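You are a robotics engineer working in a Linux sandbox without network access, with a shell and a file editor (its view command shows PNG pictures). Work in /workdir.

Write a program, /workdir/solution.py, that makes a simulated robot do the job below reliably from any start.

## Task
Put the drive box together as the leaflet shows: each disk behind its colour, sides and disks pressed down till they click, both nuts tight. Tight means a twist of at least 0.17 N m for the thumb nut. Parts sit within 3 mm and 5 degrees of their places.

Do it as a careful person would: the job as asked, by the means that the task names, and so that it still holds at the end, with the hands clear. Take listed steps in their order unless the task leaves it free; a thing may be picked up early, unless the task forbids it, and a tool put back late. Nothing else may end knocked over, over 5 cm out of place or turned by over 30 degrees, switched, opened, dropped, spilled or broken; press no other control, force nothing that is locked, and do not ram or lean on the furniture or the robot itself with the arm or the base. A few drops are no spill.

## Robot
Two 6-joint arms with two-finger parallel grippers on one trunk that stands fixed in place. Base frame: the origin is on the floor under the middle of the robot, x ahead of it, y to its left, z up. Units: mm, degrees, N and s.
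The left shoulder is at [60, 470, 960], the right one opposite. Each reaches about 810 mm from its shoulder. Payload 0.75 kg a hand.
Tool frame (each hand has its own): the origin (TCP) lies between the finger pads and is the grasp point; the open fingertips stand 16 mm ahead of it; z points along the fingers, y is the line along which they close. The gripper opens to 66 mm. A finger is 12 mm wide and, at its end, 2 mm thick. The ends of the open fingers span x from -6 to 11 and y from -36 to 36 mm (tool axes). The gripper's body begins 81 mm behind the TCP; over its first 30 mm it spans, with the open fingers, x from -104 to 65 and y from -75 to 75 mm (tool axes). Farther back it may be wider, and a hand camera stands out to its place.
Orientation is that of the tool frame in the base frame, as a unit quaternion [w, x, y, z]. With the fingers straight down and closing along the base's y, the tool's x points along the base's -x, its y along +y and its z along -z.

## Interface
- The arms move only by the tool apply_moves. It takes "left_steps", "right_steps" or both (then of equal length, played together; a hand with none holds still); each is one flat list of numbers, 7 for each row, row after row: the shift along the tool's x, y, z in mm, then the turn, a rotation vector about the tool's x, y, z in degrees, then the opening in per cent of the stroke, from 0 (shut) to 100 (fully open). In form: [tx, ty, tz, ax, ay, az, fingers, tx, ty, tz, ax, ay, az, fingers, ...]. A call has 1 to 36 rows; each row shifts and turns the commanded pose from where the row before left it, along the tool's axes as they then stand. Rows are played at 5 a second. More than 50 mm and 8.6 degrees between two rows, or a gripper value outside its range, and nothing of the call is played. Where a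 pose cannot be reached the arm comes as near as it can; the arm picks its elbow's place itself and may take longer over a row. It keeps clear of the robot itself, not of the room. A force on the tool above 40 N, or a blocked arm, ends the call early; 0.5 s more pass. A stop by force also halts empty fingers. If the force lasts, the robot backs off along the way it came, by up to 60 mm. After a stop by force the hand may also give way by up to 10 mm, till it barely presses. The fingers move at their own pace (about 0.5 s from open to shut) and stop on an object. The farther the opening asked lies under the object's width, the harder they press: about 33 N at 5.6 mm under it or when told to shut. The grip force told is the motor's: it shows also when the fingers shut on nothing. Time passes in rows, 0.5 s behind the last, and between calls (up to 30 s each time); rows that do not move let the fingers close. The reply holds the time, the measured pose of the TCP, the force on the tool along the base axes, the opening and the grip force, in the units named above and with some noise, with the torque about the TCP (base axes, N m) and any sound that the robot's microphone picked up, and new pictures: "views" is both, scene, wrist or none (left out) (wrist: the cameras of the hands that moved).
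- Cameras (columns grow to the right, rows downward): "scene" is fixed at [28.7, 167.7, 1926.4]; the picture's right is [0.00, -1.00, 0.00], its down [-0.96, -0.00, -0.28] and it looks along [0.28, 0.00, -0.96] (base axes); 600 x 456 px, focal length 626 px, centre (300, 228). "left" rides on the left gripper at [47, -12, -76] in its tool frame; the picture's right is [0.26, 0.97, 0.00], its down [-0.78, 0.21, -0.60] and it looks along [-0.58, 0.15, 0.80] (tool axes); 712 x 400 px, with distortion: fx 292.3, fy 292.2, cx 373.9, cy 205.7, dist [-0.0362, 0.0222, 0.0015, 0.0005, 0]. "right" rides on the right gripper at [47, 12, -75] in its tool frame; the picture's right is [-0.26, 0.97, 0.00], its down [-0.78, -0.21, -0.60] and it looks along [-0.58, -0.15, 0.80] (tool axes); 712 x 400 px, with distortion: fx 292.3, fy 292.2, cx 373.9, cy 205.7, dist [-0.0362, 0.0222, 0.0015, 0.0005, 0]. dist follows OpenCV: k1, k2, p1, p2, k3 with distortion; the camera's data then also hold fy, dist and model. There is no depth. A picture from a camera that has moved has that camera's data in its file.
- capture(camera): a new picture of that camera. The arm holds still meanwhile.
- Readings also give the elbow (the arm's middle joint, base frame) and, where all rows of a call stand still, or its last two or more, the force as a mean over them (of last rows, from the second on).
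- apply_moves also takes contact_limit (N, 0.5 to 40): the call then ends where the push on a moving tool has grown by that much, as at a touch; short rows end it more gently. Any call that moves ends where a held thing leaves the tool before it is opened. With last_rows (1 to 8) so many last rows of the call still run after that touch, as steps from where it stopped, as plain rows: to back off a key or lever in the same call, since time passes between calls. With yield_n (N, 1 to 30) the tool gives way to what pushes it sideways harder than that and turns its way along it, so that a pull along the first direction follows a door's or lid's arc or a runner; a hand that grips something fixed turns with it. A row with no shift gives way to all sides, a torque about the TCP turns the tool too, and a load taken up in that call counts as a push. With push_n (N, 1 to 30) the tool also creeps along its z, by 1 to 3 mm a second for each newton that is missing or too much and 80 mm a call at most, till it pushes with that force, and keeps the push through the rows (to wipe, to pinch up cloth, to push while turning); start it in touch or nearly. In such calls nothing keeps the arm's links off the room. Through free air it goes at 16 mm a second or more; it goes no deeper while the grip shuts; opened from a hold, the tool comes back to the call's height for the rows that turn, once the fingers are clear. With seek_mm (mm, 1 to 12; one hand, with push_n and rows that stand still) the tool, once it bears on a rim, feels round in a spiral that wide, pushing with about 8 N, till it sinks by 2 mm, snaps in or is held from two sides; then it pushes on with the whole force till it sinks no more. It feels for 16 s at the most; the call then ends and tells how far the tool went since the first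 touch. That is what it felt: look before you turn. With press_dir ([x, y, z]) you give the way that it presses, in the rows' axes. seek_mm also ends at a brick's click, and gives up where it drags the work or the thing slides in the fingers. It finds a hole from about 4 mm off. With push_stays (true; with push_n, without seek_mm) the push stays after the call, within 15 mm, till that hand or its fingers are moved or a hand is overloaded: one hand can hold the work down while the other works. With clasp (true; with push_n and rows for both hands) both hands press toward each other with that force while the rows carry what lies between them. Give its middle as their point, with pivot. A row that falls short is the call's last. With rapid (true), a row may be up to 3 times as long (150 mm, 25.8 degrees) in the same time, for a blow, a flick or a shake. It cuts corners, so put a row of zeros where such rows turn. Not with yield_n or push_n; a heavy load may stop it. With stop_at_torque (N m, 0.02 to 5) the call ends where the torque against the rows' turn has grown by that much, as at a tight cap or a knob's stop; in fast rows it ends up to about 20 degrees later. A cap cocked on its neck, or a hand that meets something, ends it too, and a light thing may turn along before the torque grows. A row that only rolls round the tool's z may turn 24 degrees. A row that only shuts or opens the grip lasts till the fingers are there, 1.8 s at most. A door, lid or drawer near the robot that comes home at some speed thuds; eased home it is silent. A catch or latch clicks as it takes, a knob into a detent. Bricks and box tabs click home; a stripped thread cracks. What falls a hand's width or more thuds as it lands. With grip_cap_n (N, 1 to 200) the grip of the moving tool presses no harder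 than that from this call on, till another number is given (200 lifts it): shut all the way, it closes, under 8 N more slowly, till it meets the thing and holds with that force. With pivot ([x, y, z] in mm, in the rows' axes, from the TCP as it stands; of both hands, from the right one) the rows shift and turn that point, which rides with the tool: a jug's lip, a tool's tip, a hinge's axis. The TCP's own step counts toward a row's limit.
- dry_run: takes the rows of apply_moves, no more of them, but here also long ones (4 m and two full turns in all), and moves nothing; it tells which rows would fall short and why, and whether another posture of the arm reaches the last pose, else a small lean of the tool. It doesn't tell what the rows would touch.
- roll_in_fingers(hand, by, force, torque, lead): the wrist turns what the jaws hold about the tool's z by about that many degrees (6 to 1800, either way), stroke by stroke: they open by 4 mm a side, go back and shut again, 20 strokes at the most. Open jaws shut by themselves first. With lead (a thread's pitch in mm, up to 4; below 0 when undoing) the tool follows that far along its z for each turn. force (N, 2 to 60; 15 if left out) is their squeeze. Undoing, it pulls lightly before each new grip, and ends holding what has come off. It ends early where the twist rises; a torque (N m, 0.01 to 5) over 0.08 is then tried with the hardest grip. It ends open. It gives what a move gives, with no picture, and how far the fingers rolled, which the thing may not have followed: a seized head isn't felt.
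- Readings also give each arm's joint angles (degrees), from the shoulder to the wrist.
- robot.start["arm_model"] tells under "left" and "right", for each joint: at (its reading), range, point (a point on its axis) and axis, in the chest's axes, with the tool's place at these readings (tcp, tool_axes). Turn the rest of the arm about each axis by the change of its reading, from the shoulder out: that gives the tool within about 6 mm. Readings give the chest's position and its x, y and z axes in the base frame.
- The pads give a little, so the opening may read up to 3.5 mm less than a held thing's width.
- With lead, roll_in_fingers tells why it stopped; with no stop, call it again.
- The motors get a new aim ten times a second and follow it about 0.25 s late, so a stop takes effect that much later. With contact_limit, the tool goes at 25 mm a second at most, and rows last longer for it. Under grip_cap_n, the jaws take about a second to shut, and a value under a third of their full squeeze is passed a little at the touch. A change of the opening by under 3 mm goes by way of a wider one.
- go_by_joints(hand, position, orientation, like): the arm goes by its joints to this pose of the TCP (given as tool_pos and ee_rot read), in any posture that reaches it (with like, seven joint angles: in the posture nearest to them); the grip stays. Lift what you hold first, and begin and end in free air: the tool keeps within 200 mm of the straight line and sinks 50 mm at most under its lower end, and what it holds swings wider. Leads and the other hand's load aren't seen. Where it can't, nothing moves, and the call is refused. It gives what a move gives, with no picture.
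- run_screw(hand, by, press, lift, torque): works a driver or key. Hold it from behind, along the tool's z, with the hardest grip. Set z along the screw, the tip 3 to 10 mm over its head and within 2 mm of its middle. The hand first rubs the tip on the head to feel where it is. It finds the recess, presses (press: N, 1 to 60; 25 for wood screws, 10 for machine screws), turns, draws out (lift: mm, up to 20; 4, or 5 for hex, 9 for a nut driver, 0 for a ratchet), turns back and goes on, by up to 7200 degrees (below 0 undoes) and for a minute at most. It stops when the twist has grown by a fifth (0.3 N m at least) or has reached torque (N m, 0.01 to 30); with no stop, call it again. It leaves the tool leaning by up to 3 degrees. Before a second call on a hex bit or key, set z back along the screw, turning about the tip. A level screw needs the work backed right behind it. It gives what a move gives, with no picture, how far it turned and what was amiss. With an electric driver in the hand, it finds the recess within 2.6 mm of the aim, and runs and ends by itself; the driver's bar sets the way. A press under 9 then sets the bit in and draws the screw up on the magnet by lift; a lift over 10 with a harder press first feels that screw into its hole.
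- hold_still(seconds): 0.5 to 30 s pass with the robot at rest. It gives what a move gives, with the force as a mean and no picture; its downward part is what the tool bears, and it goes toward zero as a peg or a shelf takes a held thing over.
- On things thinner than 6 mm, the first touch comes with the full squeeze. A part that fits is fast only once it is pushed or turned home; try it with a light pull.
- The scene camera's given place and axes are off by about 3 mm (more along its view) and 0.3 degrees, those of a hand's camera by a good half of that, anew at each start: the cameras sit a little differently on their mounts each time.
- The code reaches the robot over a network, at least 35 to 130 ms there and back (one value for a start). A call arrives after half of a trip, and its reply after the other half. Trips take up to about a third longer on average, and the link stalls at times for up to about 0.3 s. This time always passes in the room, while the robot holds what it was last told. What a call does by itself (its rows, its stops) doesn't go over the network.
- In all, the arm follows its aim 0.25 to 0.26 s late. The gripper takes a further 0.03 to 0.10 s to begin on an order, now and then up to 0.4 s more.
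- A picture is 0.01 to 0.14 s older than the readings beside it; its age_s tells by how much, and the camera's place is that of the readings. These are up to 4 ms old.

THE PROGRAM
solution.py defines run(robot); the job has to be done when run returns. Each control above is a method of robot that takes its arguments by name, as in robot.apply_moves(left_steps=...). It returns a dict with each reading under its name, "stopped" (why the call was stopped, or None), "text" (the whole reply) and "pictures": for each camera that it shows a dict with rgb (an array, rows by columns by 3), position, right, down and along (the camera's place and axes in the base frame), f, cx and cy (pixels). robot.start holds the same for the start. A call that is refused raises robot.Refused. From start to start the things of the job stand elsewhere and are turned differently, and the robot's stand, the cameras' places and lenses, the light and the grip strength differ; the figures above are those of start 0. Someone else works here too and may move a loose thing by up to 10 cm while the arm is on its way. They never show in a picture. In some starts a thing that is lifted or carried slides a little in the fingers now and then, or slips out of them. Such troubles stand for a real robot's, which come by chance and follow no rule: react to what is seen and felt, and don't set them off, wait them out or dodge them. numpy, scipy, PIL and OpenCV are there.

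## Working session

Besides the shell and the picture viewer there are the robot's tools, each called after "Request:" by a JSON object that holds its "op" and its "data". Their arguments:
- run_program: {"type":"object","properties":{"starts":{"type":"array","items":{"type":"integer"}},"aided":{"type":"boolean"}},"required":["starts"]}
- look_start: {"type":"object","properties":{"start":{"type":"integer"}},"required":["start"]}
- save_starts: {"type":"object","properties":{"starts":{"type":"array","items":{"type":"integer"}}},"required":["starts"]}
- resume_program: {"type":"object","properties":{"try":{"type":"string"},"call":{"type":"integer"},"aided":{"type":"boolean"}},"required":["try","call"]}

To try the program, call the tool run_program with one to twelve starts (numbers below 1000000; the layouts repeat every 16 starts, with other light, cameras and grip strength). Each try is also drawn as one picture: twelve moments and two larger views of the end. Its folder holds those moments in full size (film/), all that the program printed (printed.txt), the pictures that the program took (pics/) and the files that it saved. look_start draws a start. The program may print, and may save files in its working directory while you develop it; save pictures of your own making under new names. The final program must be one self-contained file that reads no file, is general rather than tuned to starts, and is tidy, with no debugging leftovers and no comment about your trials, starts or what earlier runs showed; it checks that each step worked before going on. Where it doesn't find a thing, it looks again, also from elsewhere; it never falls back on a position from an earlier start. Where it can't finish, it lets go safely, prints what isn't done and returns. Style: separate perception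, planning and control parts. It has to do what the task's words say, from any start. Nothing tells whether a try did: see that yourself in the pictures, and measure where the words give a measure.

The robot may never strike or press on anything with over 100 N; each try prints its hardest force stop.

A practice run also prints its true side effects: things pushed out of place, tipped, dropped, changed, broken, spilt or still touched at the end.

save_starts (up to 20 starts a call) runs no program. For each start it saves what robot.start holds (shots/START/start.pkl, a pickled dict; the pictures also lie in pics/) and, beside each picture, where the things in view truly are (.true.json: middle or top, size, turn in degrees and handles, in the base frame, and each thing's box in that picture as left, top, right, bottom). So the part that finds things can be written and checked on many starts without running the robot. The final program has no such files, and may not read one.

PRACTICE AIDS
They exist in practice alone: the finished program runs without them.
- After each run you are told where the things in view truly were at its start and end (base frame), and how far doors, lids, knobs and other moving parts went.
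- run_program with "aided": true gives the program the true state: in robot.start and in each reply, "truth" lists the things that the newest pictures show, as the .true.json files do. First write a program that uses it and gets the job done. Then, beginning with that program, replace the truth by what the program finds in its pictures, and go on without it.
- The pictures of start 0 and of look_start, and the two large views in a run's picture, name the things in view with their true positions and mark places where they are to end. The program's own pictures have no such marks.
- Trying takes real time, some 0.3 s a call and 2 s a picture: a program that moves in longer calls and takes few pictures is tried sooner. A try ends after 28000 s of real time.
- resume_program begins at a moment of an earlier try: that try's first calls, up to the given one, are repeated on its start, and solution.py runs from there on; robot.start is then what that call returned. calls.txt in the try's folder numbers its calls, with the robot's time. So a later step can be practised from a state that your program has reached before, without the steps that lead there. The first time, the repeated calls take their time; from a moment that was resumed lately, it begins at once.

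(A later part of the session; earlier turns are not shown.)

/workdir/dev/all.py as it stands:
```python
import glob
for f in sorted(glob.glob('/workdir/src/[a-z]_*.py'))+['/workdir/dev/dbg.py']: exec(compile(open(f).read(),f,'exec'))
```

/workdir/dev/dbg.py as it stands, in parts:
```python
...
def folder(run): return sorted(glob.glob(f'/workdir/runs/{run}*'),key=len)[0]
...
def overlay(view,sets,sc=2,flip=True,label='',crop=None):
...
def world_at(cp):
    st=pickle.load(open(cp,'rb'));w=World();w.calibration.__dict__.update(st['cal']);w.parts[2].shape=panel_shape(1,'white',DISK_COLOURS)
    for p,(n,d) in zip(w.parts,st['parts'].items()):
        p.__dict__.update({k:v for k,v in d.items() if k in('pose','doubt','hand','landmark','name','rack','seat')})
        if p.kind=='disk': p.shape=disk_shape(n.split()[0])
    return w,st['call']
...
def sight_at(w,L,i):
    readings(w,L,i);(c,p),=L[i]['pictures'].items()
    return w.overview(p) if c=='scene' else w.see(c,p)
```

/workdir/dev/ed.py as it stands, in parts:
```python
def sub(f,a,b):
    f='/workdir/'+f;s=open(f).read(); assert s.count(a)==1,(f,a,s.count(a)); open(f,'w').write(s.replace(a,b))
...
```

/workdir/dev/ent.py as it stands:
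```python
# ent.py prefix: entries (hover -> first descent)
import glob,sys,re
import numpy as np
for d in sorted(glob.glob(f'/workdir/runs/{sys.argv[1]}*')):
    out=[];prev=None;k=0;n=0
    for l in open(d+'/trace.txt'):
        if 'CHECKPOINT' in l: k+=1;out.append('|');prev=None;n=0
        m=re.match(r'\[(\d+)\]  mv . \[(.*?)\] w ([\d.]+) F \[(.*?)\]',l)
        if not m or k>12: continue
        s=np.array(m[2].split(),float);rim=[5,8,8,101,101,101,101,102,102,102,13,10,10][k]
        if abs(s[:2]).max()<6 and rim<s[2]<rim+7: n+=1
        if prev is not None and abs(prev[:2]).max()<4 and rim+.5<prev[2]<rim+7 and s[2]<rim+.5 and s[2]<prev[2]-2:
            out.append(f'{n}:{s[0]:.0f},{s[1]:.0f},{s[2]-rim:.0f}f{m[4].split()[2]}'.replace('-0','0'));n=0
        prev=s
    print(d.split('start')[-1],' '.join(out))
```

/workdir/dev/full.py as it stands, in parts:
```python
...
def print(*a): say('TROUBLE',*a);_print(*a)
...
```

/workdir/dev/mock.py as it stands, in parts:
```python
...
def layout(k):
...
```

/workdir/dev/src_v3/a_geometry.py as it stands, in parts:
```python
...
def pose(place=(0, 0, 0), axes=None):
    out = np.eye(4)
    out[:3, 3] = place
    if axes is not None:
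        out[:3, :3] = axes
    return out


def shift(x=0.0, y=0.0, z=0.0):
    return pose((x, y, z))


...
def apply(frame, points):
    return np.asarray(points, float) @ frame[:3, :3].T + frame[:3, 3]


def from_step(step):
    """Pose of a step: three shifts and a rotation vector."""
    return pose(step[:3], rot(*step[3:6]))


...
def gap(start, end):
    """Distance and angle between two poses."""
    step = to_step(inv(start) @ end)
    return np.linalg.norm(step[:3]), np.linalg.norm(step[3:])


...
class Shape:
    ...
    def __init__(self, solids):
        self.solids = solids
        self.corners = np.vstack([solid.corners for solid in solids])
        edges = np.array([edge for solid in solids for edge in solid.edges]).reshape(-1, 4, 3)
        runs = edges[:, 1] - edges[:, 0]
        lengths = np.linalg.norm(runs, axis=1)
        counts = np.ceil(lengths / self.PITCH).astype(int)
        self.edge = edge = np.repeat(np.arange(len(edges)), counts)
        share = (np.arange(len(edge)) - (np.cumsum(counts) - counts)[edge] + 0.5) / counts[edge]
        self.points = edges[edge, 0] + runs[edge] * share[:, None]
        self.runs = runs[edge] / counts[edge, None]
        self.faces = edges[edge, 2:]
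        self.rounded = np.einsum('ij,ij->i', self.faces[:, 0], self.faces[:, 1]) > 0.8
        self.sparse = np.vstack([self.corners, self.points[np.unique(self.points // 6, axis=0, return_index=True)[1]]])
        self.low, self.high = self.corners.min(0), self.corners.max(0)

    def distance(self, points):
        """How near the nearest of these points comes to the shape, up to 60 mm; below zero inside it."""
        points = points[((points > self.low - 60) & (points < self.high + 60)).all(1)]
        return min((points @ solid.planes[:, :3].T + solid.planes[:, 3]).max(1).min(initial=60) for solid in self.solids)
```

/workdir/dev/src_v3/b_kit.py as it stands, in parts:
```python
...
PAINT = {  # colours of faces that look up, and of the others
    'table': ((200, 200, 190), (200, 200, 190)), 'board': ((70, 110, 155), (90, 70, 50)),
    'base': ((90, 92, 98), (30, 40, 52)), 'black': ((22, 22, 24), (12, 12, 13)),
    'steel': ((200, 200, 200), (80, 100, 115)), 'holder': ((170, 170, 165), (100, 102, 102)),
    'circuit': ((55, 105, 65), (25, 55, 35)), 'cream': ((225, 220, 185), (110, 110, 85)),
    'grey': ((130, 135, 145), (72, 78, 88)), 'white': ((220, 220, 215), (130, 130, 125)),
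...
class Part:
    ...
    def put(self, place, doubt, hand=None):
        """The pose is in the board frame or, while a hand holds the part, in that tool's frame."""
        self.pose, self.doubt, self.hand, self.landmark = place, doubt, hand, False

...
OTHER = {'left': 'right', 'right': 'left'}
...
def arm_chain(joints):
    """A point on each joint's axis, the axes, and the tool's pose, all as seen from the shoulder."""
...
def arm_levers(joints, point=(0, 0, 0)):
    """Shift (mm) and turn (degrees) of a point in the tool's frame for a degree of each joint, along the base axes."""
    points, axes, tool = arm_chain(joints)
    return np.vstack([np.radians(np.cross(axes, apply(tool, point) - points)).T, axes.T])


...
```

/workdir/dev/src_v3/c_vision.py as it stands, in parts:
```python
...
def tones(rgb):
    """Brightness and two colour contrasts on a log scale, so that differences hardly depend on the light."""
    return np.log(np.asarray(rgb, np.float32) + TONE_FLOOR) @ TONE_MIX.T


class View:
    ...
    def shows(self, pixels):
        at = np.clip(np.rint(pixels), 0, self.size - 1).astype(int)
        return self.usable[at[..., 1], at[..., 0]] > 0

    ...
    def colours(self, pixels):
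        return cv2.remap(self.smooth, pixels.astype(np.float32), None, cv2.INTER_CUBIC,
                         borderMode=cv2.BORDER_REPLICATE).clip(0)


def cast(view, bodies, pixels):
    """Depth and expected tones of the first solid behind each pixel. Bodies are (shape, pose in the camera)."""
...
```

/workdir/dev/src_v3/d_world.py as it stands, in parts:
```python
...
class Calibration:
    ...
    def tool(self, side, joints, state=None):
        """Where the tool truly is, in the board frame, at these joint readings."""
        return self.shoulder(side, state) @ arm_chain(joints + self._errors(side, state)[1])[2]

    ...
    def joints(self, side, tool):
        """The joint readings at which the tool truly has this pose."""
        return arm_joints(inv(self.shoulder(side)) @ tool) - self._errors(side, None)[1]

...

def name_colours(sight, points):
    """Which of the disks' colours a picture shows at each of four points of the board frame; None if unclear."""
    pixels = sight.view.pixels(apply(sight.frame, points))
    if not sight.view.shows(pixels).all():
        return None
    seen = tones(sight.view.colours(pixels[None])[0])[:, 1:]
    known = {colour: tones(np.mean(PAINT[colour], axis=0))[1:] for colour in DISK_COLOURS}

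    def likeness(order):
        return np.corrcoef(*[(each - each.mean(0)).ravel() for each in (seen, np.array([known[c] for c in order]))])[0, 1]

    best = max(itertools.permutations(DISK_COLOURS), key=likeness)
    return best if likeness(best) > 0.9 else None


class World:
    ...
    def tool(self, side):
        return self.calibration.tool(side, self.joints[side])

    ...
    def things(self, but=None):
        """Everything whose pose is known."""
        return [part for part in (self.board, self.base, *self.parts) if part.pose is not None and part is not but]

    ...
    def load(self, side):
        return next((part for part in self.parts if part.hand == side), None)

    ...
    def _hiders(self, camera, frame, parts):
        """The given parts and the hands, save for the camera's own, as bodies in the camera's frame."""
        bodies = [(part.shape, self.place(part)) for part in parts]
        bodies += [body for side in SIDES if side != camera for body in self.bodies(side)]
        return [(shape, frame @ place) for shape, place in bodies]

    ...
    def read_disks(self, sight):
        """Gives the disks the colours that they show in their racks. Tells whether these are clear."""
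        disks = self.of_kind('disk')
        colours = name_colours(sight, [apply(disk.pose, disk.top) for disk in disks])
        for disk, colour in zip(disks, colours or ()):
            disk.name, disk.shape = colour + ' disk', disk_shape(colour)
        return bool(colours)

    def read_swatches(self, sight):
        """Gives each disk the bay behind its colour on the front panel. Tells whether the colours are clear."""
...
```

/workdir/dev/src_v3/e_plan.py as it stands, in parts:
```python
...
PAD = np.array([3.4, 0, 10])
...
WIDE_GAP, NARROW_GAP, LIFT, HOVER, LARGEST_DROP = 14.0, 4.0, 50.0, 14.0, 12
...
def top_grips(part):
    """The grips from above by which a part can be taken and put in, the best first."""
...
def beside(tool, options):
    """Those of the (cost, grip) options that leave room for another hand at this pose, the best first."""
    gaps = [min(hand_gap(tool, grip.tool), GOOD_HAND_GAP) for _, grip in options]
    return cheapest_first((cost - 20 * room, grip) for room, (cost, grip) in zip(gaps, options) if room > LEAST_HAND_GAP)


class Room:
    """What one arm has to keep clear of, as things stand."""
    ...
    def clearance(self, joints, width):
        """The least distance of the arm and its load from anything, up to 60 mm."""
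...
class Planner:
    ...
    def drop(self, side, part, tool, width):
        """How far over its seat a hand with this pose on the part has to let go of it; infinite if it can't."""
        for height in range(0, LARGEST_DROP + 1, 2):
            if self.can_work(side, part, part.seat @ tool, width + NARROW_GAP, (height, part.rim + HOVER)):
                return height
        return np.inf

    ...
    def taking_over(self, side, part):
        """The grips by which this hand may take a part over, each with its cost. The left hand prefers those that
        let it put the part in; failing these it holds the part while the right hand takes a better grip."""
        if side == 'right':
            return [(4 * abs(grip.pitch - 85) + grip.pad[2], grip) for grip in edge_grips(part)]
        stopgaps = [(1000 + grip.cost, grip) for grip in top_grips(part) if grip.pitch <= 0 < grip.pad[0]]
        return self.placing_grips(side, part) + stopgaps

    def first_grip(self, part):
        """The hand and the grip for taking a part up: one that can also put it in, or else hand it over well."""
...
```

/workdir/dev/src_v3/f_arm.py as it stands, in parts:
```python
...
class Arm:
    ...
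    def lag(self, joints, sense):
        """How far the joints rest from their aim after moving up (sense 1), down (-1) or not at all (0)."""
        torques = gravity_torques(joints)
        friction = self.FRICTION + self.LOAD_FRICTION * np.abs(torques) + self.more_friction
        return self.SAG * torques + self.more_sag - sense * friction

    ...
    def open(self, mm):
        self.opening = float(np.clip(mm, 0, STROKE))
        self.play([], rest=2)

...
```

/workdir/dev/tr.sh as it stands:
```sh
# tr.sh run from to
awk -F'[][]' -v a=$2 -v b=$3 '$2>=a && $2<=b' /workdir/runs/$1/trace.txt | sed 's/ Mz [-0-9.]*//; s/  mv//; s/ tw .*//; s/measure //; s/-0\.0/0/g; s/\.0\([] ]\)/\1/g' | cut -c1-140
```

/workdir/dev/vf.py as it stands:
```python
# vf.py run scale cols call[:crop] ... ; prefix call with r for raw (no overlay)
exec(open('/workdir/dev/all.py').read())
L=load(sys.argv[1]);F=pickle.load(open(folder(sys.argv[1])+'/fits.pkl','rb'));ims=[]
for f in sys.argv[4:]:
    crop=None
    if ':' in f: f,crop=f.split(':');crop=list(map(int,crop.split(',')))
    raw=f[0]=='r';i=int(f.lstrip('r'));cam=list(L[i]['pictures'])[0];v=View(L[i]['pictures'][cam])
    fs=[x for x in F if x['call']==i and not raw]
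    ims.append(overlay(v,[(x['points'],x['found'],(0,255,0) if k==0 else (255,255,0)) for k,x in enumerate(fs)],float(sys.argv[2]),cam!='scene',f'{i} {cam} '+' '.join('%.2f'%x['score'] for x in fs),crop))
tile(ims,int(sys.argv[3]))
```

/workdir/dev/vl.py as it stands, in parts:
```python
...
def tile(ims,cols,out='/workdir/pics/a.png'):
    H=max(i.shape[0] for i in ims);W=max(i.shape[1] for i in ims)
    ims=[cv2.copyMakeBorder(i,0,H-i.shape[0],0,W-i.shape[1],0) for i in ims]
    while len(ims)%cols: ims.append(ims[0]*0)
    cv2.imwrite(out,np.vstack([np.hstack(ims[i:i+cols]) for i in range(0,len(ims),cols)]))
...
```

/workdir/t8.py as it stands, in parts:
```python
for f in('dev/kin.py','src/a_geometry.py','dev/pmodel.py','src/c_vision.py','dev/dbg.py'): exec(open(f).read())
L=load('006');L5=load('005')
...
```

View /workdir/runs/024_start405/film.png

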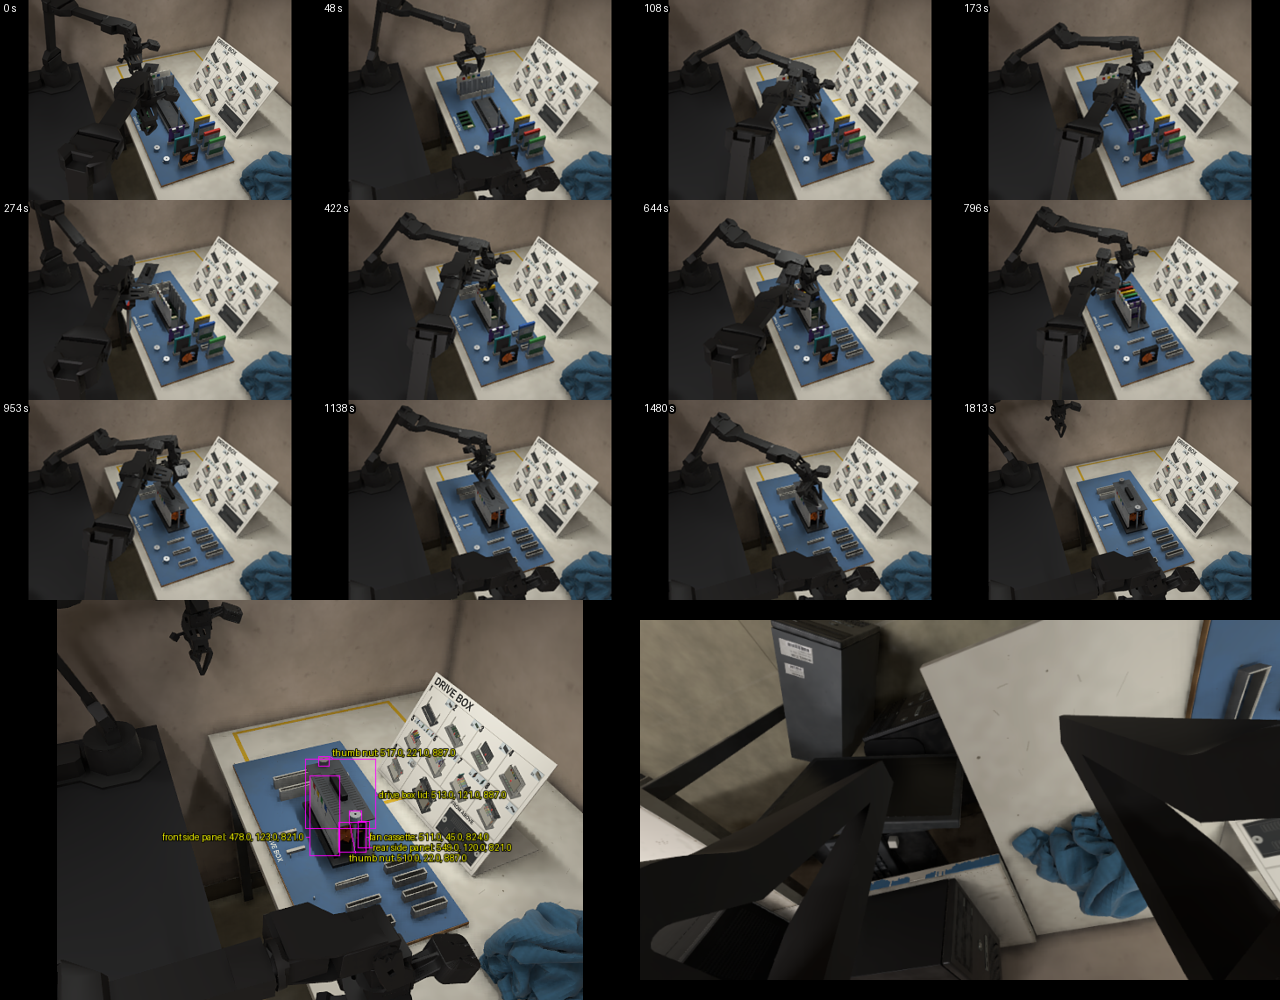

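```bash
cd /workdir && sh dev/tr.sh 024_start405 712 742; echo; sh dev/tr.sh 024_start405 811 900 | tail -22; echo;  sh dev/tr.sh 024_start402 268 333 | grep "disk" | cut -c1-110; python3 dev/ent.py 024 | cut -c1-200 | tail -14
```

```text
[712] r tip [-80.9 -172.7 197.7] w 65.9 F [-4 -5 0]
[713] see right 0.88 [-0.5 0.5 0.2]
[714] see left 0.76 [0.1 0.2 -0.2]
[714] right nut r 713 0 12 step [0 0 0 0 0 0] off [-0.6 0.4 39.6 0 0.4 0.3]
[714] right nut l 714 0.93 43 step [0.1 -0.1 0.5 0 0.6 0] off [-0.5 0.3 40.1 0 0.9 0.3]
[715] l [0.4 -0.6 21.2 -0.1 -0.2 -0.2] w 22 F [15 -14 2]
[716] see right 0.89 [-0.2 0.2 0]
[717] see left 0.73 [0.1 -0.1 -0.3]
[717] right nut r 716 0 157 step [0 0 0 0 0 0] off [0.1 -0.6 21.4 -0.1 -0.2 -0.2]
[717] right nut l 717 1 43 step [0.1 0 -0.1 0 0 0] off [0.2 -0.6 21.3 -0.1 -0.2 -0.2]
[718] l [0.5 0 13.6 0.1 -0.1 0.1] w 22 F [-1 0 2]
[719] l [2.5 0.4 10.1 0 -0.8 0.1] w 21.5 F [5 -5 4]
[720] l [-0.1 0 15.6 0.1 0.1 -0.2] w 21.5 F [-11 11 -1]
[721] see right 0.89 [-0.1 0 0]
[722] see left 0.71 [0.1 0 -0.1]
[722] right nut r 721 0 148 step [0 0 0 0 0 0] off [-0.2 0.1 15.7 0.1 0.1 -0.3]
[722] right nut l 722 1 42 step [-0.7 0 0.3 -0.2 3.1 0] off [-0.9 0.1 16 -0.1 3.2 -0.2]
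[723] l [0.4 0.8 14.9 -0.1 -0.1 0.1] w 21.5 F [14 -13 0]
[724] l [-0.5 0.3 12.1 0.1 0 0] w 21.5 F [-4 4 -1]
[725] l [-0.1 0.3 13.5 0.2 -0.1 0] w 21.5 F [-4 4 -1]
[726] l [0.4 0.3 10 0 -0.4 0] w 21.5 F [1 0 9]
[727] l [-2 0.7 13.9 -0.1 0.6 0] w 21.5 F [-2 2 -2]
[728] see right 0.89 [0 -0.1 0]
[729] see left 0.77 [0 0.1 -0.2]
[729] right nut r 728 0 156 step [0 0 0 0 0 0] off [-2 0.7 14.1 -0.1 0.6 0]
[729] right nut l 729 0.95 41 step [-0.3 0 0.1 -0.1 0.8 0] off [-2.3 0.7 14.1 -0.2 1.3 0]
[730] l [-0.1 1.1 14 0 -0.2 0] w 21.5 F [13 -12 1]
[731] l [0.3 0.9 14.2 0 -0.3 0] w 21.5 F [-1 1 -1]
[732] l [0.3 0.8 9.9 -0.1 -0.5 -0.1] w 21.5 F [-6 5 6]
[733] l [-0.5 0.7 18.7 -0.1 0.2 -0.1] w 21.5 F [-11 10 -2]
[734] see right 0.89 [0 -0.1 -0.1]
[735] see left 0.71 [0 -0.1 -0.1]
[735] right nut r 734 0 160 step [0 0 0 0 0 0] off [-0.5 0.6 18.7 -0.1 0.2 -0.1]
[735] right nut l 735 0.95 41 step [0 0 0 -0.1 0.1 0] off [-0.5 0.6 18.7 -0.2 0.3 -0.1]
[736] l [0.5 1 17.3 0 -0.1 0] w 21.5 F [7 -6 2]
[737] l [0 0.6 14.2 -0.1 0.3 0] w 21.5 F [-7 7 0]
[738] l [0 0.5 14.1 -0.1 0.4 0] w 21.5 F [-4 5 1]
[739] l [1 -1.1 18.1 -0.2 0.2 -0.2] w 21.5 F [1 0 1]
[740] l [0.9 -1 16.4 -0.1 -0.4 -0.1] w 21.5 F [14 -12 0]
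[741] l [-0.2 -0.3 10.4 0.1 0.6 -0.2] w 21.5 F [-11 10 -2]
[742] l [1.8 0.4 17.2 0.2 0.1 -0.2] w 21.5 F [-3 4 -4]

[883] l [0.1 0.5 12.5 0.2 0 -0.1] w 21.3 F [-11 10 -2]
[884] l [0.6 -0.1 11.5 0.1 -0.1 -0.3] w 21.3 F [9 -8 0]
[885] l [3 -0.1 11.3 0.1 -1 -0.1] w 21.3 F [5 -5 10]
[886] l [1.4 0.3 18.2 0.1 -0.3 0] w 21.3 F [-6 6 -3]
[887] see right 0.88 [0 0.1 0]
[888] see left 0.76 [0 0 0]
[888] right nut r 887 0 156 step [0 0 0 0 0 0] off [1.4 0.3 18.2 0.1 -0.3 0]
[888] right nut l 888 0.98 42 step [0.1 0 0 0 -0.1 0] off [1.4 0.3 18.3 0.1 -0.4 0]
[889] l [0.1 -0.3 12.2 0 -0.2 -0.1] w 21.3 F [2 -2 2]
[890] l [1 2.1 12.2 0 -0.6 0.1] w 21.3 F [8 -8 0]
[891] l [0.3 2.5 11.3 0.2 -0.3 -0.1] w 21.3 F [-1 1 -1]
[892] l [-0.4 1.4 11.5 0 -0.2 0.1] w 21.3 F [1 1 -4]
[893] l [2 1.5 11.9 0 -0.8 0.1] w 21.3 F [4 -5 0]
[894] l [0.8 1.4 13.4 0 -0.6 0.2] w 21.3 F [10 -10 0]
[895] l [0.2 0.7 14.3 0 -0.4 0.1] w 21.3 F [-7 7 -3]
[896] l [1.4 0.7 11.2 0.1 -0.3 0] w 21.3 F [-4 4 6]
[897] l [-0.4 0.4 16.3 0.1 0.3 0.1] w 21.3 F [2 -3 -4]
[898] see right 0.88 [0 0.1 0]
[899] see left 0.75 [-0.1 0 0]
[899] right nut r 898 0 153 step [0 0 0 0 0 0] off [-0.4 0.3 16.3 0 0.3 0.1]
[899] right nut l 899 0.98 43 step [0.1 0 -0.1 0 -0.1 0.1] off [-0.2 0.3 16.3 0.1 0.2 0.1]
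[900] l [0.3 -0.4 15.9 0.1 -0.1 0.2] w 21.3 F [10 -10 1]

[269] blue disk r 269 0.71 157 step [-0.1 -0.1 0.1 0 -0.1 -0.1] off [79.9 -178.1 -16.7 0 -0.1 -0.1]
[281] blue disk r 281 0.81 102 step [-6.5 0.4 -2.1 0.2 3.7 0.1] off [-189.2 -125.8 166.5 -20.3 29.1 68.2]
[282] blue disk l 282 0.81 183 step [0.6 0 -0.1 0.1 0.1 -0.1] off [-189 -125.4 166.1 -20.3 29.2 68]
[293] blue disk l 293 0.75 159 step [-0.6 0.1 0.5 0 0.2 0.1] off [-131.6 -147.4 150.1 -11.1 12 84.7]
[294] blue disk r 294 0.85 192 step [0.9 -0.2 0.1 -0.1 -0.3 0.1] off [-131.3 -146.4 150 -11 11.7 84.9]
[303] blue disk r 303 0.94 80 step [-0.3 -0.1 -0.1 -0.1 0 0.2] off [-132.5 -174 161.5 -22.7 24.2 83.2]
[304] blue disk l 304 0.69 205 step [-0.1 -0.2 0.3 0.2 0 -0.1] off [-132.1 -174 161.7 -22.6 24.3 83]
[313] blue disk l 313 0.77 156 step [-0.5 0.1 0.1 0.1 0.1 -0.1] off [-131.3 -147.1 149.6 -11.1 12.1 84.4]
[314] blue disk r 314 0.91 185 step [0.6 0.3 -0.1 0 0.1 0.1] off [-131.6 -146.5 149.3 -11.1 12.1 84.5]
[328] blue disk r 328 0.95 83 step [-0.3 -0.2 0 -0.2 -0.2 0.1] off [-132.1 -173.6 160.2 -22.6 24.1 82.9]
[329] blue disk l 329 0.65 208 step [-0.3 -0.1 0.3 0.1 0 0] off [-132 -173.7 160.6 -22.5 24.2 82.9]
[333] TROUBLE blue disk try 1: no grip on the blue disk lets a hand put it in
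400 1:0,0,-4f3 | 3:0,0,-7f4 | 1:0,-1,-7f4 | 1:0,0,-9f3 | 1:0,0,-10f3 | 1:0,0,-9f2 | 1:0,0,-9f2 | 2:1,0,-8f3 | 1:1,0,-7f3 | 1:0,0,-7f2 | 3:0,1,-13f7 | 1:0,0,-5f6 | 3:0,0,-4f2 |
401 4:0,0,-5f2 | 2:0,-1,-7f5 | 1:1,0,-7f5 | 3:0,0,-8f2 | 1:0,0,-9f1 | 4:0,0,-9f0 | 1:0,0,-6f2 | 1:-1,0,-9f2 | 2:0,0,-8f2 | 1:0,0,-7f2 | 2:0,0,-13f3 | 3:0,0,-4f2 | 2:-1,0,-5f9 |
402 1:0,-1,-4f4 | 3:1,-1,-7f4 | 6:0,-1,-7f4 | 1:1,0,-6f1 | 3:0,0,-5f0 | 1:0,0,-7f2 | 5:0,0,-7f1 | 3:-1,0,-7f3 | 4:1,1,-7f2 | 2:0,0,-6f0 | 1:0,-1,-13f3 | 1:0,0,-5f5 | 3:0,1,-5f5 |
404 7:0,0,-5f7 | 7:1,-1,-7f6 | 3:0,-1,-7f3 | 1:1,-1,-5f1 | 1:0,0,-8f2 | 1:1,0,-8f1 | 1:0,0,-8f2 | 2:-1,0,-6f3 | 2:0,1,-7f2 | 2:2,-1,0f3 4:-1,0,-8f2 | 2:0,0,-12f3 | 1:0,0,-4f3 | 2:0,0,-5f4 |
405 2:1,-1,0f10 3:0,0,-5f2 | 1:3,-1,0f2 | 2:0,0,-7f3 | 1:1,0,0f2 3:1,0,-8f3 | 2:0,1,0f0 2:0,0,-7f2 | 6:0,0,-5f2 | 2:0,0,-8f2 | 3:-2,-1,-5f3 | 1:1,0,-8f3 | 2:-2,0,-8f1 | 3:-1,0,-12f-2 | 2:0,1,-4f2 | 2:
406 4:0,0,-5f5 | 1:0,0,-7f4 | 1:1,-1,-7f4 | 1:0,0,-8f1 | 1:-1,0,-10f0 | 4:0,0,-8f1 | 5:0,0,-9f1 | 2:0,0,-5f1 | 3:1,0,-8f3 | 2:0,0,-9f2 | 1:0,0,-13f5 | 4:0,0,-5f4 | 7:0,0,-4f11 |
408 1:0,0,-4f3 | 2:0,0,-6f2 | 1:0,0,-6f2 | 1:0,1,0f1 2:0,0,-9f-1 | 7:0,0,-7f2 | 5:0,0,-8f0 | 1:0,0,-8f2 | 1:0,0,-8f3 | 7:0,0,-4f2 | 5:0,0,-4f1 | 3:-1,0,-12f3 | 7:0,0,-4f3 | 6:0,0,-5f7 |
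409 1:0,0,-5f4 | 1:0,-1,-7f4 | 1:0,-1,-7f4 | 2:0,0,-8f1 | 6:0,0,-8f2 | 1:0,0,-8f2 | 2:1,0,-6f2 | 1:0,0,-8f2 | 1:1,0,-8f3 | 2:0,0,-7f1 | 3:0,0,-13f7 | 5:0,0,-5f6 | 4:-1,0,-5f2 |
411 3:0,0,-5f6 | 1:0,0,-7f7 | 1:0,-1,-7f5 | 3:0,0,-8f2 | 2:1,0,-8f3 | 7:0,0,-7f3 | 2:0,0,-7f1 | 3:0,0,-5f3 | 1:0,-1,-8f2 | 2:-1,0,-7f2 | 1:0,0,-13f5 | 7:2,0,0f14 2:0,1,-5f3 | 3:-1,0,-5f4 |
412 1:0,0,-4f5 | 6:0,0,-7f4 | 7:0,0,-7f4 | 7:0,0,-9f1 | 1:-1,0,-8f2 | 1:0,0,-8f3 | 4:0,0,-9f1 | 3:0,1,-7f2 | 2:2,0,-7f3 | 6:-1,1,-7f2 | 5:0,0,-13f5 | 2:0,0,-5f6 | 2:0,0,-5f4 |
413 4:0,0,-5f4 | 7:0,0,-7f6 | 1:0,0,-6f3 | 1:0,0,-8f3 | 7:2,-2,-3f11 8:0,0,-6f2 | 6:0,0,-8f2 | 7:1,0,-8f2 | 4:0,0,-7f2 | 5:2,1,-7f3 | 6:0,0,-8f3 | 2:-1,1,-13f2 | 2:0,0,-4f4 | 1:0,0,-2f4 2:0,0,-4f2 |
415 1:0,0,-5f5 | 2:0,-1,-7f4 | 1:0,-1,-7f4 | 2:-1,0,-7f0 | 1:0,0,-9f0 | 1:0,0,-8f2 | 2:1,0,-9f2 | 7:0,0,-10f1 | 7:0,0,-7f2 | 1:-1,0,-6f2 | 4:0,0,-13f3 | 2:1,0,-3f2 | 6:0,0,-5f2 |
```

```bash
cd /workdir && python3 dev/ent.py 024_start405 | tr '|' '\n' | tail -2 | cut -c1-700; awk -F'[][]' '$2>=712 && $2<=960' runs/024_start405/trace.txt | grep " mv l \[" | awk '{gsub(/[][]/,""); if ($6<10.6) printf "%s:(%s,%s,%s) ", $1,$4,$5,$6}'; echo; python3 dev/vf.py 024_start405 2 2 717:180,60,560,360 716:180,60,560,360
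```

```text
 2:2,0,0f4 4:0,0,0f9 3:0,1,0f6 4:0,0,0f-2 19:0,0,-2f3 11:-1,0,-2f4 76:-1,0,-4f11 

719:(2.5,0.4,10.1) 726:(0.4,0.3,10.0) 732:(0.3,0.8,9.9) 741:(-0.2,-0.3,10.4) 771:(-0.4,0.1,7.9) 790:(-0.8,-0.3,8.3) 902:(-1.0,-0.4,5.9) 903:(-1.4,-0.0,3.1) 
```

View /workdir/pics/a.png

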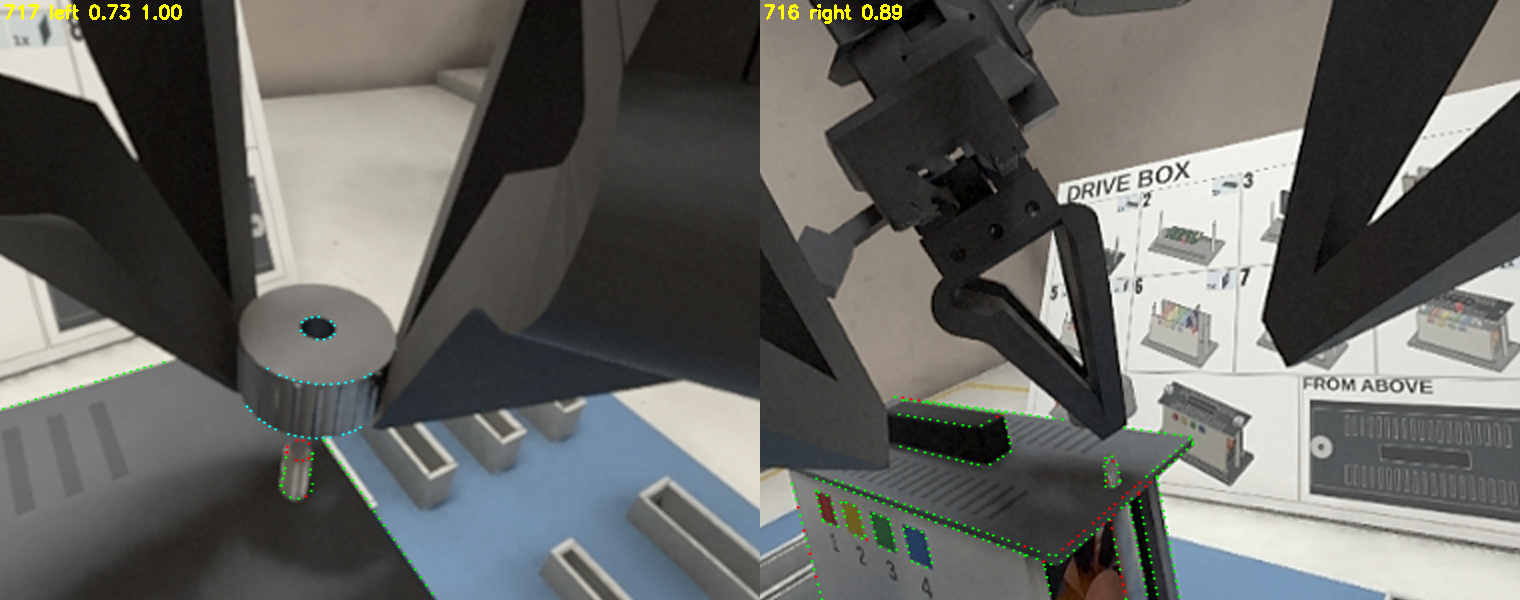

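```bash
cd /workdir && cat > t18.py <<'E'
exec(open('/workdir/dev/all.py').read())
R=[]
class A(Arm):
    def __init__(s): s.more_sag=s.more_friction=np.zeros(6)
a=A()
for run in sorted(glob.glob('/workdir/runs/024_start*')):
    L=pickle.load(open(run+'/log.pkl','rb'));last={};rows=[]
    for i,l in enumerate(L):
        if 'aim' not in l: continue
        s=l['side'];q=l['q']
        if s in last and 2<l[s+'_width']<24 and l[s+'_grip_force']>15:
            d=gap(arm_chain(q)[2],arm_chain(last[s])[2])
            if .2<d[0]<6 and d[1]<2 and abs(l['aim']-last[s+'a']).max()>.01:
                e=arm_levers(q,PAD)[:3]@(q-l['aim']-a.lag(q,l['sense']));rows.append((q[2],np.hypot(*e[:2]),abs(e[2]),np.hypot(*arm_chain(q)[2][:2,3])))
        last[s]=q;last[s+'a']=l['aim']
    R+=rows
    if '405' in run: print([L[i]['q'] for i in (718,) ])
R=np.array(R)
for lo,hi in ((20,30),(30,35),(35,40),(40,50),(50,60),(60,80),(80,140)):
    m=(R[:,0]>=lo)&(R[:,0]<hi);print(lo,hi,m.sum(),np.median(R[m,1:],0),np.percentile(R[m,1:3],85,axis=0))
E
python3 t18.py; cat t2.py | head -20; cat dev/mock.py | head -50
```

```text
[array([-43.46,  51.  ,  39.65,  -1.51,  69.33,  -2.43])]
20 30 7 [  0.65   1.49 546.35] [1.27 2.61]
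30 35 23 [  0.89   1.03 586.86] [1.45 2.54]
35 40 30 [  0.65   0.91 557.65] [1.09 2.17]
40 50 156 [  0.87   1.35 636.74] [1.9  4.05]
50 60 79 [  0.76   1.17 555.1 ] [2.41 5.34]
60 80 146 [  0.7    0.82 507.86] [1.65 3.49]
80 140 138 [  0.75   0.77 459.17] [2.11 2.53]
exec(open('dev/mock.py').read())
for k in map(int,sys.argv[2:]):
    c=layout(k);W=c.world;c.get_ready();W.read_disks(None);print('==',k,W.calibration.state[:2]);t=time.time()
    for i in range(13):
        if i==3: W.read_swatches(None)
        p=CUR[0]=W.parts[i];STAT['low']=[]
        if i<int(sys.argv[1]): p.put(p.seat,p.doubt);c.link.clicks+=p.latches;continue
        try: c.install(p)
        except Trouble as e: print(p.name,'TROUBLE',e);p.put(p.seat,p.doubt)
        if p.kind=='nut': s,g,a,b=c.planner.turning(p);print(p.name,s,g.pitch,a-b)
        if STAT['low']: print(p.name,STAT['low'][:3])
    print(STAT['calls'],STAT['rows']/5,round(time.time()-t));STAT.update(rows=0,calls=0)
# kinematic mock: perfect arms, no vision; reports planning failures and the least clearance
exec(open('/workdir/dev/all.py').read())
class R: start={};Refused=KeyError
STAT=dict(rows=0,calls=0,low=[],turn=0)
def _play(self,aims,rest=0,**o):
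    W=self.world;STAT['calls']+=1;STAT['rows']+=len(aims)+rest
    room=Room(W,self.side,ignore=CUR[0])
    W.width[self.side]=self.opening if self.opening else (W.width[self.side] if W.load(self.side) else GW[0])
    for q in aims:
        if slack(q)<-3: STAT['low'].append(('LIMIT',self.side,q.round()))
        c=room.clearance(q,W.width[self.side])
        if c<1.9: STAT['low'].append((self.side,round(c,1),[f'{f.name}:{f.lineno}' for f in __import__('traceback').extract_stack() if 'g_sk' in f.filename or 'h_job' in f.filename][-2:]))
        W.joints[self.side]=q
    self.aim=W.joints[self.side]
CUR=[None];GW=[0.]
Arm.play=_play;Arm.give=lambda s,j:np.zeros(6);Arm.lag=lambda s,j,x:np.zeros(6);Arm.learn=Arm.anchor=lambda s:None
def _push(s,tool,n,*a,**k): s.link.clicks+=bool(n and CUR[0].latches);s.play([s.joints_at(tool)])
Arm.push=_push
def _tw(s): STAT['turn']+=1;return .3*(STAT['turn']%12>3)
Arm.twist=_tw
_sh=Arm.shut_on
def sh(arm,part,grip,*a,**k): GW[0]=grip.width-1;_sh(arm,part,grip,*a,**k);GW[0]=grip.width-1 if part.kind=='nut' else 0
Arm.shut_on=sh
Link.picture=lambda s,c:None;World.glance=World.see=lambda s,*a:Sight(a[0],None,None,1.);World.measure=lambda s,*a:1.;World.see_fingers=lambda *a:True
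World.overview=lambda s,*a:Sight('scene',None,None,1.)
name_colours=lambda sight,pts:DISK_COLOURS if pts[0][1]>0 else ('yellow','blue','red','green')
LOOSE={}
World.guesses=lambda s,p,x:[(2,LOOSE[p.name])]
def _spot(s,p,x): p.put(LOOSE[p.name],p.doubt);return True
World.spot=_spot
def _tr(W,r):
    for s in SIDES: W.joints[s]=parked(s);W.width[s]=66
World.take_readings=_tr
def crew(bx,by):
    c=Fitter(R);W=c.world;W.calibration.set_board(shift(bx,by,752));World.find_board=lambda *a:True
    for s in SIDES: W.joints[s]=parked(s);W.width[s]=66
    return c
def layout(k):
    import json
    T=json.load(open(glob.glob(f'/workdir/shots/{k}/pics/*scene.true.json')[0]));T=T if isinstance(T,list) else T.get('things',T)
    b=np.array([t for t in T if t['name']=='drive box base'][0]['centre'][:2]+[752])
    for n,t in zip(('left nut','right nut'),[t for t in T if 'nut' in t['name']]): LOOSE[n]=pose((t['centre']-b)*(1,1,0))
    for t in T:
        if 'lid' in t['name']: LOOSE['lid']=pose((t['centre']-b)-(0,0,10),rot(z=t['yaw']+90))
    return crew(*b[:2])
```

```bash
cd /workdir && cat > t19.py <<'E'
exec(open('dev/mock.py').read())
rng=np.random.default_rng(0)
for k in (0,1,2,5,8,9,11,13):
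    c=layout(k);W=c.world;W.read_disks(None);P=c.planner;out=[]
    for i in range(10):
        if i==3: W.read_swatches(None)
        p=W.parts[i]
        if p.slotted:
            s,g=P.first_grip(p);chain=f'{s[0]}{g.pitch}'
            for _ in range(4):
                if P.drop(s,p,g.tool,g.width)<np.inf: break
                s=OTHER[s];g=beside(g.tool,P.taking_over(s,p))[0][1];chain+=f'{s[0]}{g.pitch}/{g.pad[0]:.0f}'
            d=[P.drop(s,p,g.tool@from_step(rng.normal(size=6)*(1,.2,1,.3,1,.3)),g.width) for _ in range(10)]
            out.append(f'{chain} d{P.drop(s,p,g.tool,g.width)} inf{np.isinf(d).sum()}')
        p.put(p.seat,p.doubt)
    print(k,' | '.join(out))
E
time python3 t19.py
```

```text
0 l35 d0 inf0 | l10 d0 inf0 | r50l0/12 d0 inf0 | l20 d0 inf0 | l0 d0 inf0 | l10 d0 inf0 | l20 d6 inf0
1 r50l0/12 d0 inf0 | l40 d2 inf0 | r50l0/12 d0 inf0 | r50l0/12 d0 inf0 | l20 d0 inf0 | r40l-10/12 d0 inf0 | r60l5/0 d12 inf2
2 r50l0/12 d0 inf0 | r50l0/12 d0 inf0 | r50l0/12 d0 inf0 | r50l0/0 d0 inf6 | l30 d4 inf0 | r40l-10/12 d0 inf0 | r70l15/0 d12 inf2
5 r50l0/0 d0 inf0 | r50l0/12r85/-26l5/0 d0 inf0 | r50l0/12r85/-26l10/0 d0 inf0 | r50l0/12r85/-26l15/0 d0 inf0 | l45 d8 inf0 | r65l0/0 d6 inf0 | r80l30/0 d10 inf0
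8 r50l0/12 d0 inf0 | l50 d10 inf1 | r50l0/0 d0 inf0 | r50l0/12r85/-26l5/0 d0 inf0 | l20 d0 inf0 | l45 d4 inf0 | r70l15/0 d12 inf2
9 r50l0/12 d0 inf0 | l35 d2 inf0 | r50l0/12 d0 inf0 | r50l0/12 d0 inf0 | l10 d0 inf0 | l35 d2 inf0 | r60l5/0 d12 inf3
11 r50l0/12 d0 inf0 | l30 d0 inf0 | r50l0/12 d0 inf0 | r50l0/12 d0 inf0 | l5 d0 inf0 | l35 d2 inf0 | r40l-10/12 d4 inf5
13 l50 d4 inf0 | l20 d0 inf0 | r50l0/12 d0 inf0 | l35 d2 inf0 | l0 d0 inf0 | l10 d0 inf0 | r45l-5/12 d8 inf0
real	3m22.460s
user	3m13.316s
sys	0m0.120s
```

```bash
cd /workdir && cat > t20.py <<'E'
exec(open('dev/mock.py').read())
S=pickle.load(open('shots/0/start.pkl','rb'))
m=S['arm_model']['right'];print([j['range'] for j in (m['joints'] if isinstance(m,dict) and 'joints' in m else m)])
for k,i,pad,pitch in ((2,6,0,0),(11,9,12,-10),(9,9,0,5)):
    c=layout(k);W=c.world;W.read_disks(None);W.read_swatches(None);P=c.planner
    for p in W.parts[:i]: p.put(p.seat,p.doubt)
    p=W.parts[i];g=[g for g in top_grips(p) if g.pitch==pitch and g.pad[0]==pad][0]
    for h in (0,12,p.rim+HOVER): 
        q=W.calibration.joints('left',shift(z=h)@p.seat@g.tool);print(k,h,q,round(Room(W,'left',ignore=p,alone=True).clearance(q,g.width+NARROW_GAP),1))
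E
python3 t20.py
```

```text
Traceback (most recent call last):
  File "/workdir/t20.py", line 3, in <module>
    m=S['arm_model']['right'];print([j['range'] for j in (m['joints'] if isinstance(m,dict) and 'joints' in m else m)])
                                     ~^^^^^^^^^
TypeError: string indices must be integers, not 'str'
```

```bash
cd /workdir && sed -i "s/^m=S.*/print([v['range'] for v in S['arm_model']['right'].values() if isinstance(v,dict) and 'range' in v] or str(S['arm_model']['right'])[:600])/" t20.py && python3 t20.py
```

```text
{'at': [-23.78, 4.48, 0.0, 104.5, -0.13, 72.59, -23.49], 'range': [[-175.0, 175.0], [-104.0, 70.0], [0.0, 0.0], [2.0, 178.0], [-175.0, 175.0], [-105.0, 126.0], [-175.0, 175.0]], 'point': [[60.0, -470.0, -48.1], [60.0, -470.0, 0.0], [60.0, -470.0, 0.0], [135.8, -503.4, 294.4], [308.8, -579.6, 229.4], [395.4, -617.8, 196.8], [392.6, -616.8, 92.1]], 'axis': [[0.0, 0.0, 1.0], [0.4032, 0.9151, 0.0], [0.0, 0.0, 0.0], [0.4032, 0.9151, 0.0], [0.8653, -0.3813, -0.3253], [0.4026, 0.9154, -0.0021], [-0.026, 0.0091, -0.9996]], 'slides': [False, False, False, False, False, False, False], 'tcp': [390.3, -61
2 0 [-41.75  46.32  53.     0.    80.67 -41.75] 5.4
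2 12 [-41.75  45.82  51.62   0.    82.56 -41.75] 10.1
2 115.0 [-41.75  48.4   26.95   0.   104.65 -41.75] 60.0
11 0 [-49.33  46.8   53.    -7.58  86.79 -48.47] 0.5
11 12 [-49.33  46.27  51.66  -7.57  88.63 -48.71] 4.2
11 116.0 [-49.33  48.43  27.61  -8.07 110.33 -51.72] 60.0
9 0 [-43.2   43.22  59.04   3.56  74.13 -44.06] -2.4
9 12 [-43.2   42.61  57.81   3.53  75.95 -43.95] 2.4
9 116.0 [-43.2   42.29  38.44   3.44  95.61 -42.75] 60.0
```

```bash
cd /workdir && cat dev/ed.py && python3 - <<'E'
exec(open('dev/ed.py').read())
sub('src/d_world.py','''def name_colours(''','''class Stranger:
    """Where a picture shows something that is not among the known things, and may be a certain shape."""
    CELL = 2

    def __init__(self, sight, shape, known):
        self.sight, view = sight, sight.view
        pixels = np.stack(np.meshgrid(*(np.arange(0, size, self.CELL) for size in view.size)), axis=-1)
        depth, expected = cast(view, known, pixels.reshape(-1, 2))
        seen, shown = tones(view.colours(pixels)).reshape(-1, 3), view.shows(pixels).ravel()
        shown &= np.isfinite(expected[:, 0])
        usual = np.zeros(len(seen))
        for brightness in np.unique(expected[shown, 0]):
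            same = shown & (expected[:, 0] == brightness)
            unlike = seen[same] - np.median(seen[same], axis=0) + (0.15, 0, 0)
            usual[same] = np.exp(-((unlike / (0.6, 0.13, 0.13)) ** 2).sum(1) ** 2)
        seen -= np.median((seen - expected)[shown], axis=0)
        fitting = 0.6 * (expected[:, 0] < tones(PAINT['table'][0])[0] - 0.01)
        for tone in tones([colour for paint in {solid.paint for solid in shape.solids} for colour in PAINT[paint]]):
            widths = np.array([0.45, 0.1, 0.1]) + 0.3 * np.hypot(*tone[1:])
            fitting = np.fmax(fitting, np.exp(-(((seen - tone) / widths) ** 2).sum(1) ** 2))
        self.worth = ((fitting - usual * (1.5 - 0.5 * fitting)) * shown).reshape(pixels.shape[:2])
        self.depth = depth.reshape(pixels.shape[:2])

    def rate(self, points, areas):
        """How well each of many surfaces, given by points and area vectors in the board frame, explains it."""
        points, areas = apply(self.sight.frame, points), areas @ self.sight.frame[:3, :3].T
        cells = np.rint(self.sight.view.pixels(points) / self.CELL).clip(0, np.array(self.worth.shape[::-1]) - 1)
        at = tuple(np.moveaxis(cells.astype(int), -1, 0)[::-1])
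        covered = np.maximum(-(areas * points).sum(-1), 0) / np.maximum(points[..., 2], 50) ** 3
        return (covered * self.worth[at] * (points[..., 2] < self.depth[at] + 3)).sum(-1)


def likely_pose(strangers, shape, near, seed):
    """The pose near a point at which a shape covers most of what is strange in some pictures, by random search."""
    rng, count = np.random.default_rng(seed), 6000
    points, areas = shape.skin(rng)
    size = np.abs(points).max()
    places = (*near[:2], 0) + rng.uniform((-130, -130, 0), (130, 130, near[2] + size), (count, 3))
    turns = Rotation.from_quat(rng.normal(size=(count, 4))).as_matrix()
    for scale in 0.6 * 0.85 ** np.arange(20):
        surfaces = points @ turns.swapaxes(1, 2) + places[:, None], areas @ turns.swapaxes(1, 2)
        best = np.argsort(-sum(stranger.rate(*surfaces) for stranger in strangers))[:60]
        steps = scale * rng.normal(size=(720, 6)) * (np.arange(720) >= 60)[:, None]
        places = np.tile(places[best], (12, 1)) + 0.5 * size * steps[:, :3]
        turns = np.tile(turns[best], (12, 1, 1)) @ Rotation.from_rotvec(steps[:, 3:]).as_matrix()
    return pose(places[0], turns[0]) @ pose(-shape.middle)


def name_colours(''')
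sub('src/a_geometry.py','''        self.low, self.high = self.corners.min(0), self.corners.max(0)
''','''        self.low, self.high = self.corners.min(0), self.corners.max(0)
        self.middle = (self.low + self.high) / 2

    def skin(self, rng, count=240):
        """Points strewn over the shape's hull, from its middle, and the outward normals there."""
        hull = ConvexHull(self.corners)
        triangles = self.corners[hull.simplices] - self.middle
        areas = np.cumsum(np.linalg.norm(np.cross(*np.diff(triangles, axis=1).swapaxes(0, 1)), axis=1))
        face = np.searchsorted(areas, (np.arange(count) + 0.5) / count * areas[-1])
        return np.einsum('ij,ijk->ik', rng.dirichlet((1, 1, 1), count), triangles[face]), hull.equations[face, :3]
''')
E
cat > t21.py <<'E'
exec(open('/workdir/dev/all.py').read())
cases=pickle.load(open('dev/fell.pkl','rb'));ims=[]
for k in map(int,sys.argv[1:]):
    c=cases[k];L=load(c['run']);w,_=world_at(f"{folder(c['run'])}/cp_{c['call']}.pkl")
    p=[p for p in w.parts if p.name==c['name']][0];S=[sight_at(w,L,i) for i in c['calls']]
    near=apply(p.rack,p.shape.middle) if p.rack is not None else np.array([-130,-210,20.])
    t=time.time();St=[Stranger(s,p.shape,w._hiders(s.camera,s.frame,w.things(but=p))) for s in S];t1=time.time()
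    Ps=[likely_pose(St,p.shape,near,seed) for seed in range(3)]
    print(k,p.name,[round(s.score,1) for s in S],round(t1-t,1),round(time.time()-t1,1),[min((np.round(apply(c['B']@P,p.shape.middle)-t['centre']).tolist() for t in c['truth']),key=np.linalg.norm) for P in Ps])
    for s,st in list(zip(S,St))[:2]:
        ims.append(overlay(s.view,[(apply(s.frame@P,p.shape.points),True,col) for P,col in zip(Ps,((0,255,0),(255,0,255),(0,255,255)))],.6,True,str(k),(110,30,610,400)))
        ims.append(cv2.resize(cv2.cvtColor((st.worth*127+127).clip(0,255).astype(np.uint8),cv2.COLOR_GRAY2BGR)[::-1,::-1][15:200,55:305],None,fx=1.2,fy=1.2))
tile(ims[:20],4)
E
python3 t21.py 5 13 18 23 32 0 1 3 4 8 10 14 20 21 26 27 29
```

```text
def sub(f,a,b):
    f='/workdir/'+f;s=open(f).read(); assert s.count(a)==1,(f,a,s.count(a)); open(f,'w').write(s.replace(a,b))
def cut(f,a,z,b):
    """replace from a up to (not including) z; z=None: to the end"""
    f='/workdir/'+f;s=open(f).read(); assert s.count(a)==1,(f,a,s.count(a)); i=s.index(a); j=s.index(z,i+1) if z else len(s); open(f,'w').write(s[:i]+b+s[j:])
5 front panel [0.8, 0.9, 0.7] 0.8 8.3 [[-151.0, -17.0, 160.0], [-138.0, 11.0, 142.0], [-132.0, 1.0, 185.0]]
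13 left nut [0.7, 0.8, 0.7] 0.7 8.9 [[-64.0, -70.0, 48.0], [-62.0, -72.0, 45.0], [-63.0, -73.0, 46.0]]
18 rear panel [0.6, 0.6, 0.7] 0.9 8.8 [[58.0, 164.0, -67.0], [30.0, 178.0, -78.0], [-2.0, 125.0, -88.0]]
23 fan [0.7, 0.7, 0.7] 0.6 8.2 [[-1.0, -2.0, 1.0], [-0.0, -2.0, -1.0], [-1.0, -3.0, 0.0]]
32 red disk [0.7, 0.7, 0.7] 0.6 8.4 [[-46.0, -5.0, -28.0], [-49.0, 15.0, 1.0], [-37.0, 15.0, -9.0]]
0 left nut [0.7, 0.7, 0.7] 0.7 7.9 [[-101.0, -113.0, 42.0], [-105.0, -115.0, 45.0], [-104.0, -118.0, 44.0]]
1 controller [0.7, 0.7, 0.7] 0.7 6.7 [[-4.0, -1.0, -10.0], [-4.0, 1.0, -10.0], [-1.0, 1.0, -13.0]]
3 left nut [0.8, 0.8, 0.8] 0.5 5.6 [[-1.0, -0.0, 1.0], [-1.0, -0.0, -0.0], [-1.0, 1.0, -0.0]]
4 blue disk [0.8, 0.8, 0.8] 0.7 7.4 [[-20.0, 34.0, 33.0], [-21.0, 22.0, 48.0], [-21.0, 25.0, 43.0]]
8 front panel [0.8, 0.8, 0.7] 0.6 7.0 [[-41.0, 171.0, 74.0], [-34.0, 162.0, 62.0], [-20.0, 186.0, 70.0]]
10 fan [0.7, 0.8, 0.7] 0.4 6.7 [[-12.0, -9.0, -7.0], [-4.0, -5.0, -5.0], [-8.0, -6.0, -8.0]]
14 controller [0.7, 0.7, 0.7] 0.5 7.0 [[1.0, -6.0, -19.0], [3.0, -5.0, -15.0], [7.0, -3.0, -11.0]]
20 fan [0.8, 0.8, 0.8] 0.5 7.4 [[1.0, 0.0, -2.0], [-0.0, 3.0, 0.0], [4.0, -2.0, -1.0]]
21 backplane [0.7, 0.6, 0.7] 0.5 6.9 [[0.0, 1.0, -6.0], [-5.0, 0.0, -5.0], [-2.0, 2.0, -7.0]]
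26 controller [0.7, 0.7, 0.8] 0.7 6.4 [[-2.0, 0.0, -2.0], [-3.0, -2.0, 1.0], [-11.0, 4.0, -11.0]]
27 front panel [0.8, 0.9, 0.6] 0.7 7.5 [[-134.0, 49.0, 132.0], [-110.0, 56.0, 133.0], [-112.0, 51.0, 162.0]]
29 filter [0.7, 0.8, 0.8] 0.5 7.3 [[-10.0, -12.0, -16.0], [3.0, -6.0, -11.0], [-5.0, -7.0, -12.0]]
```

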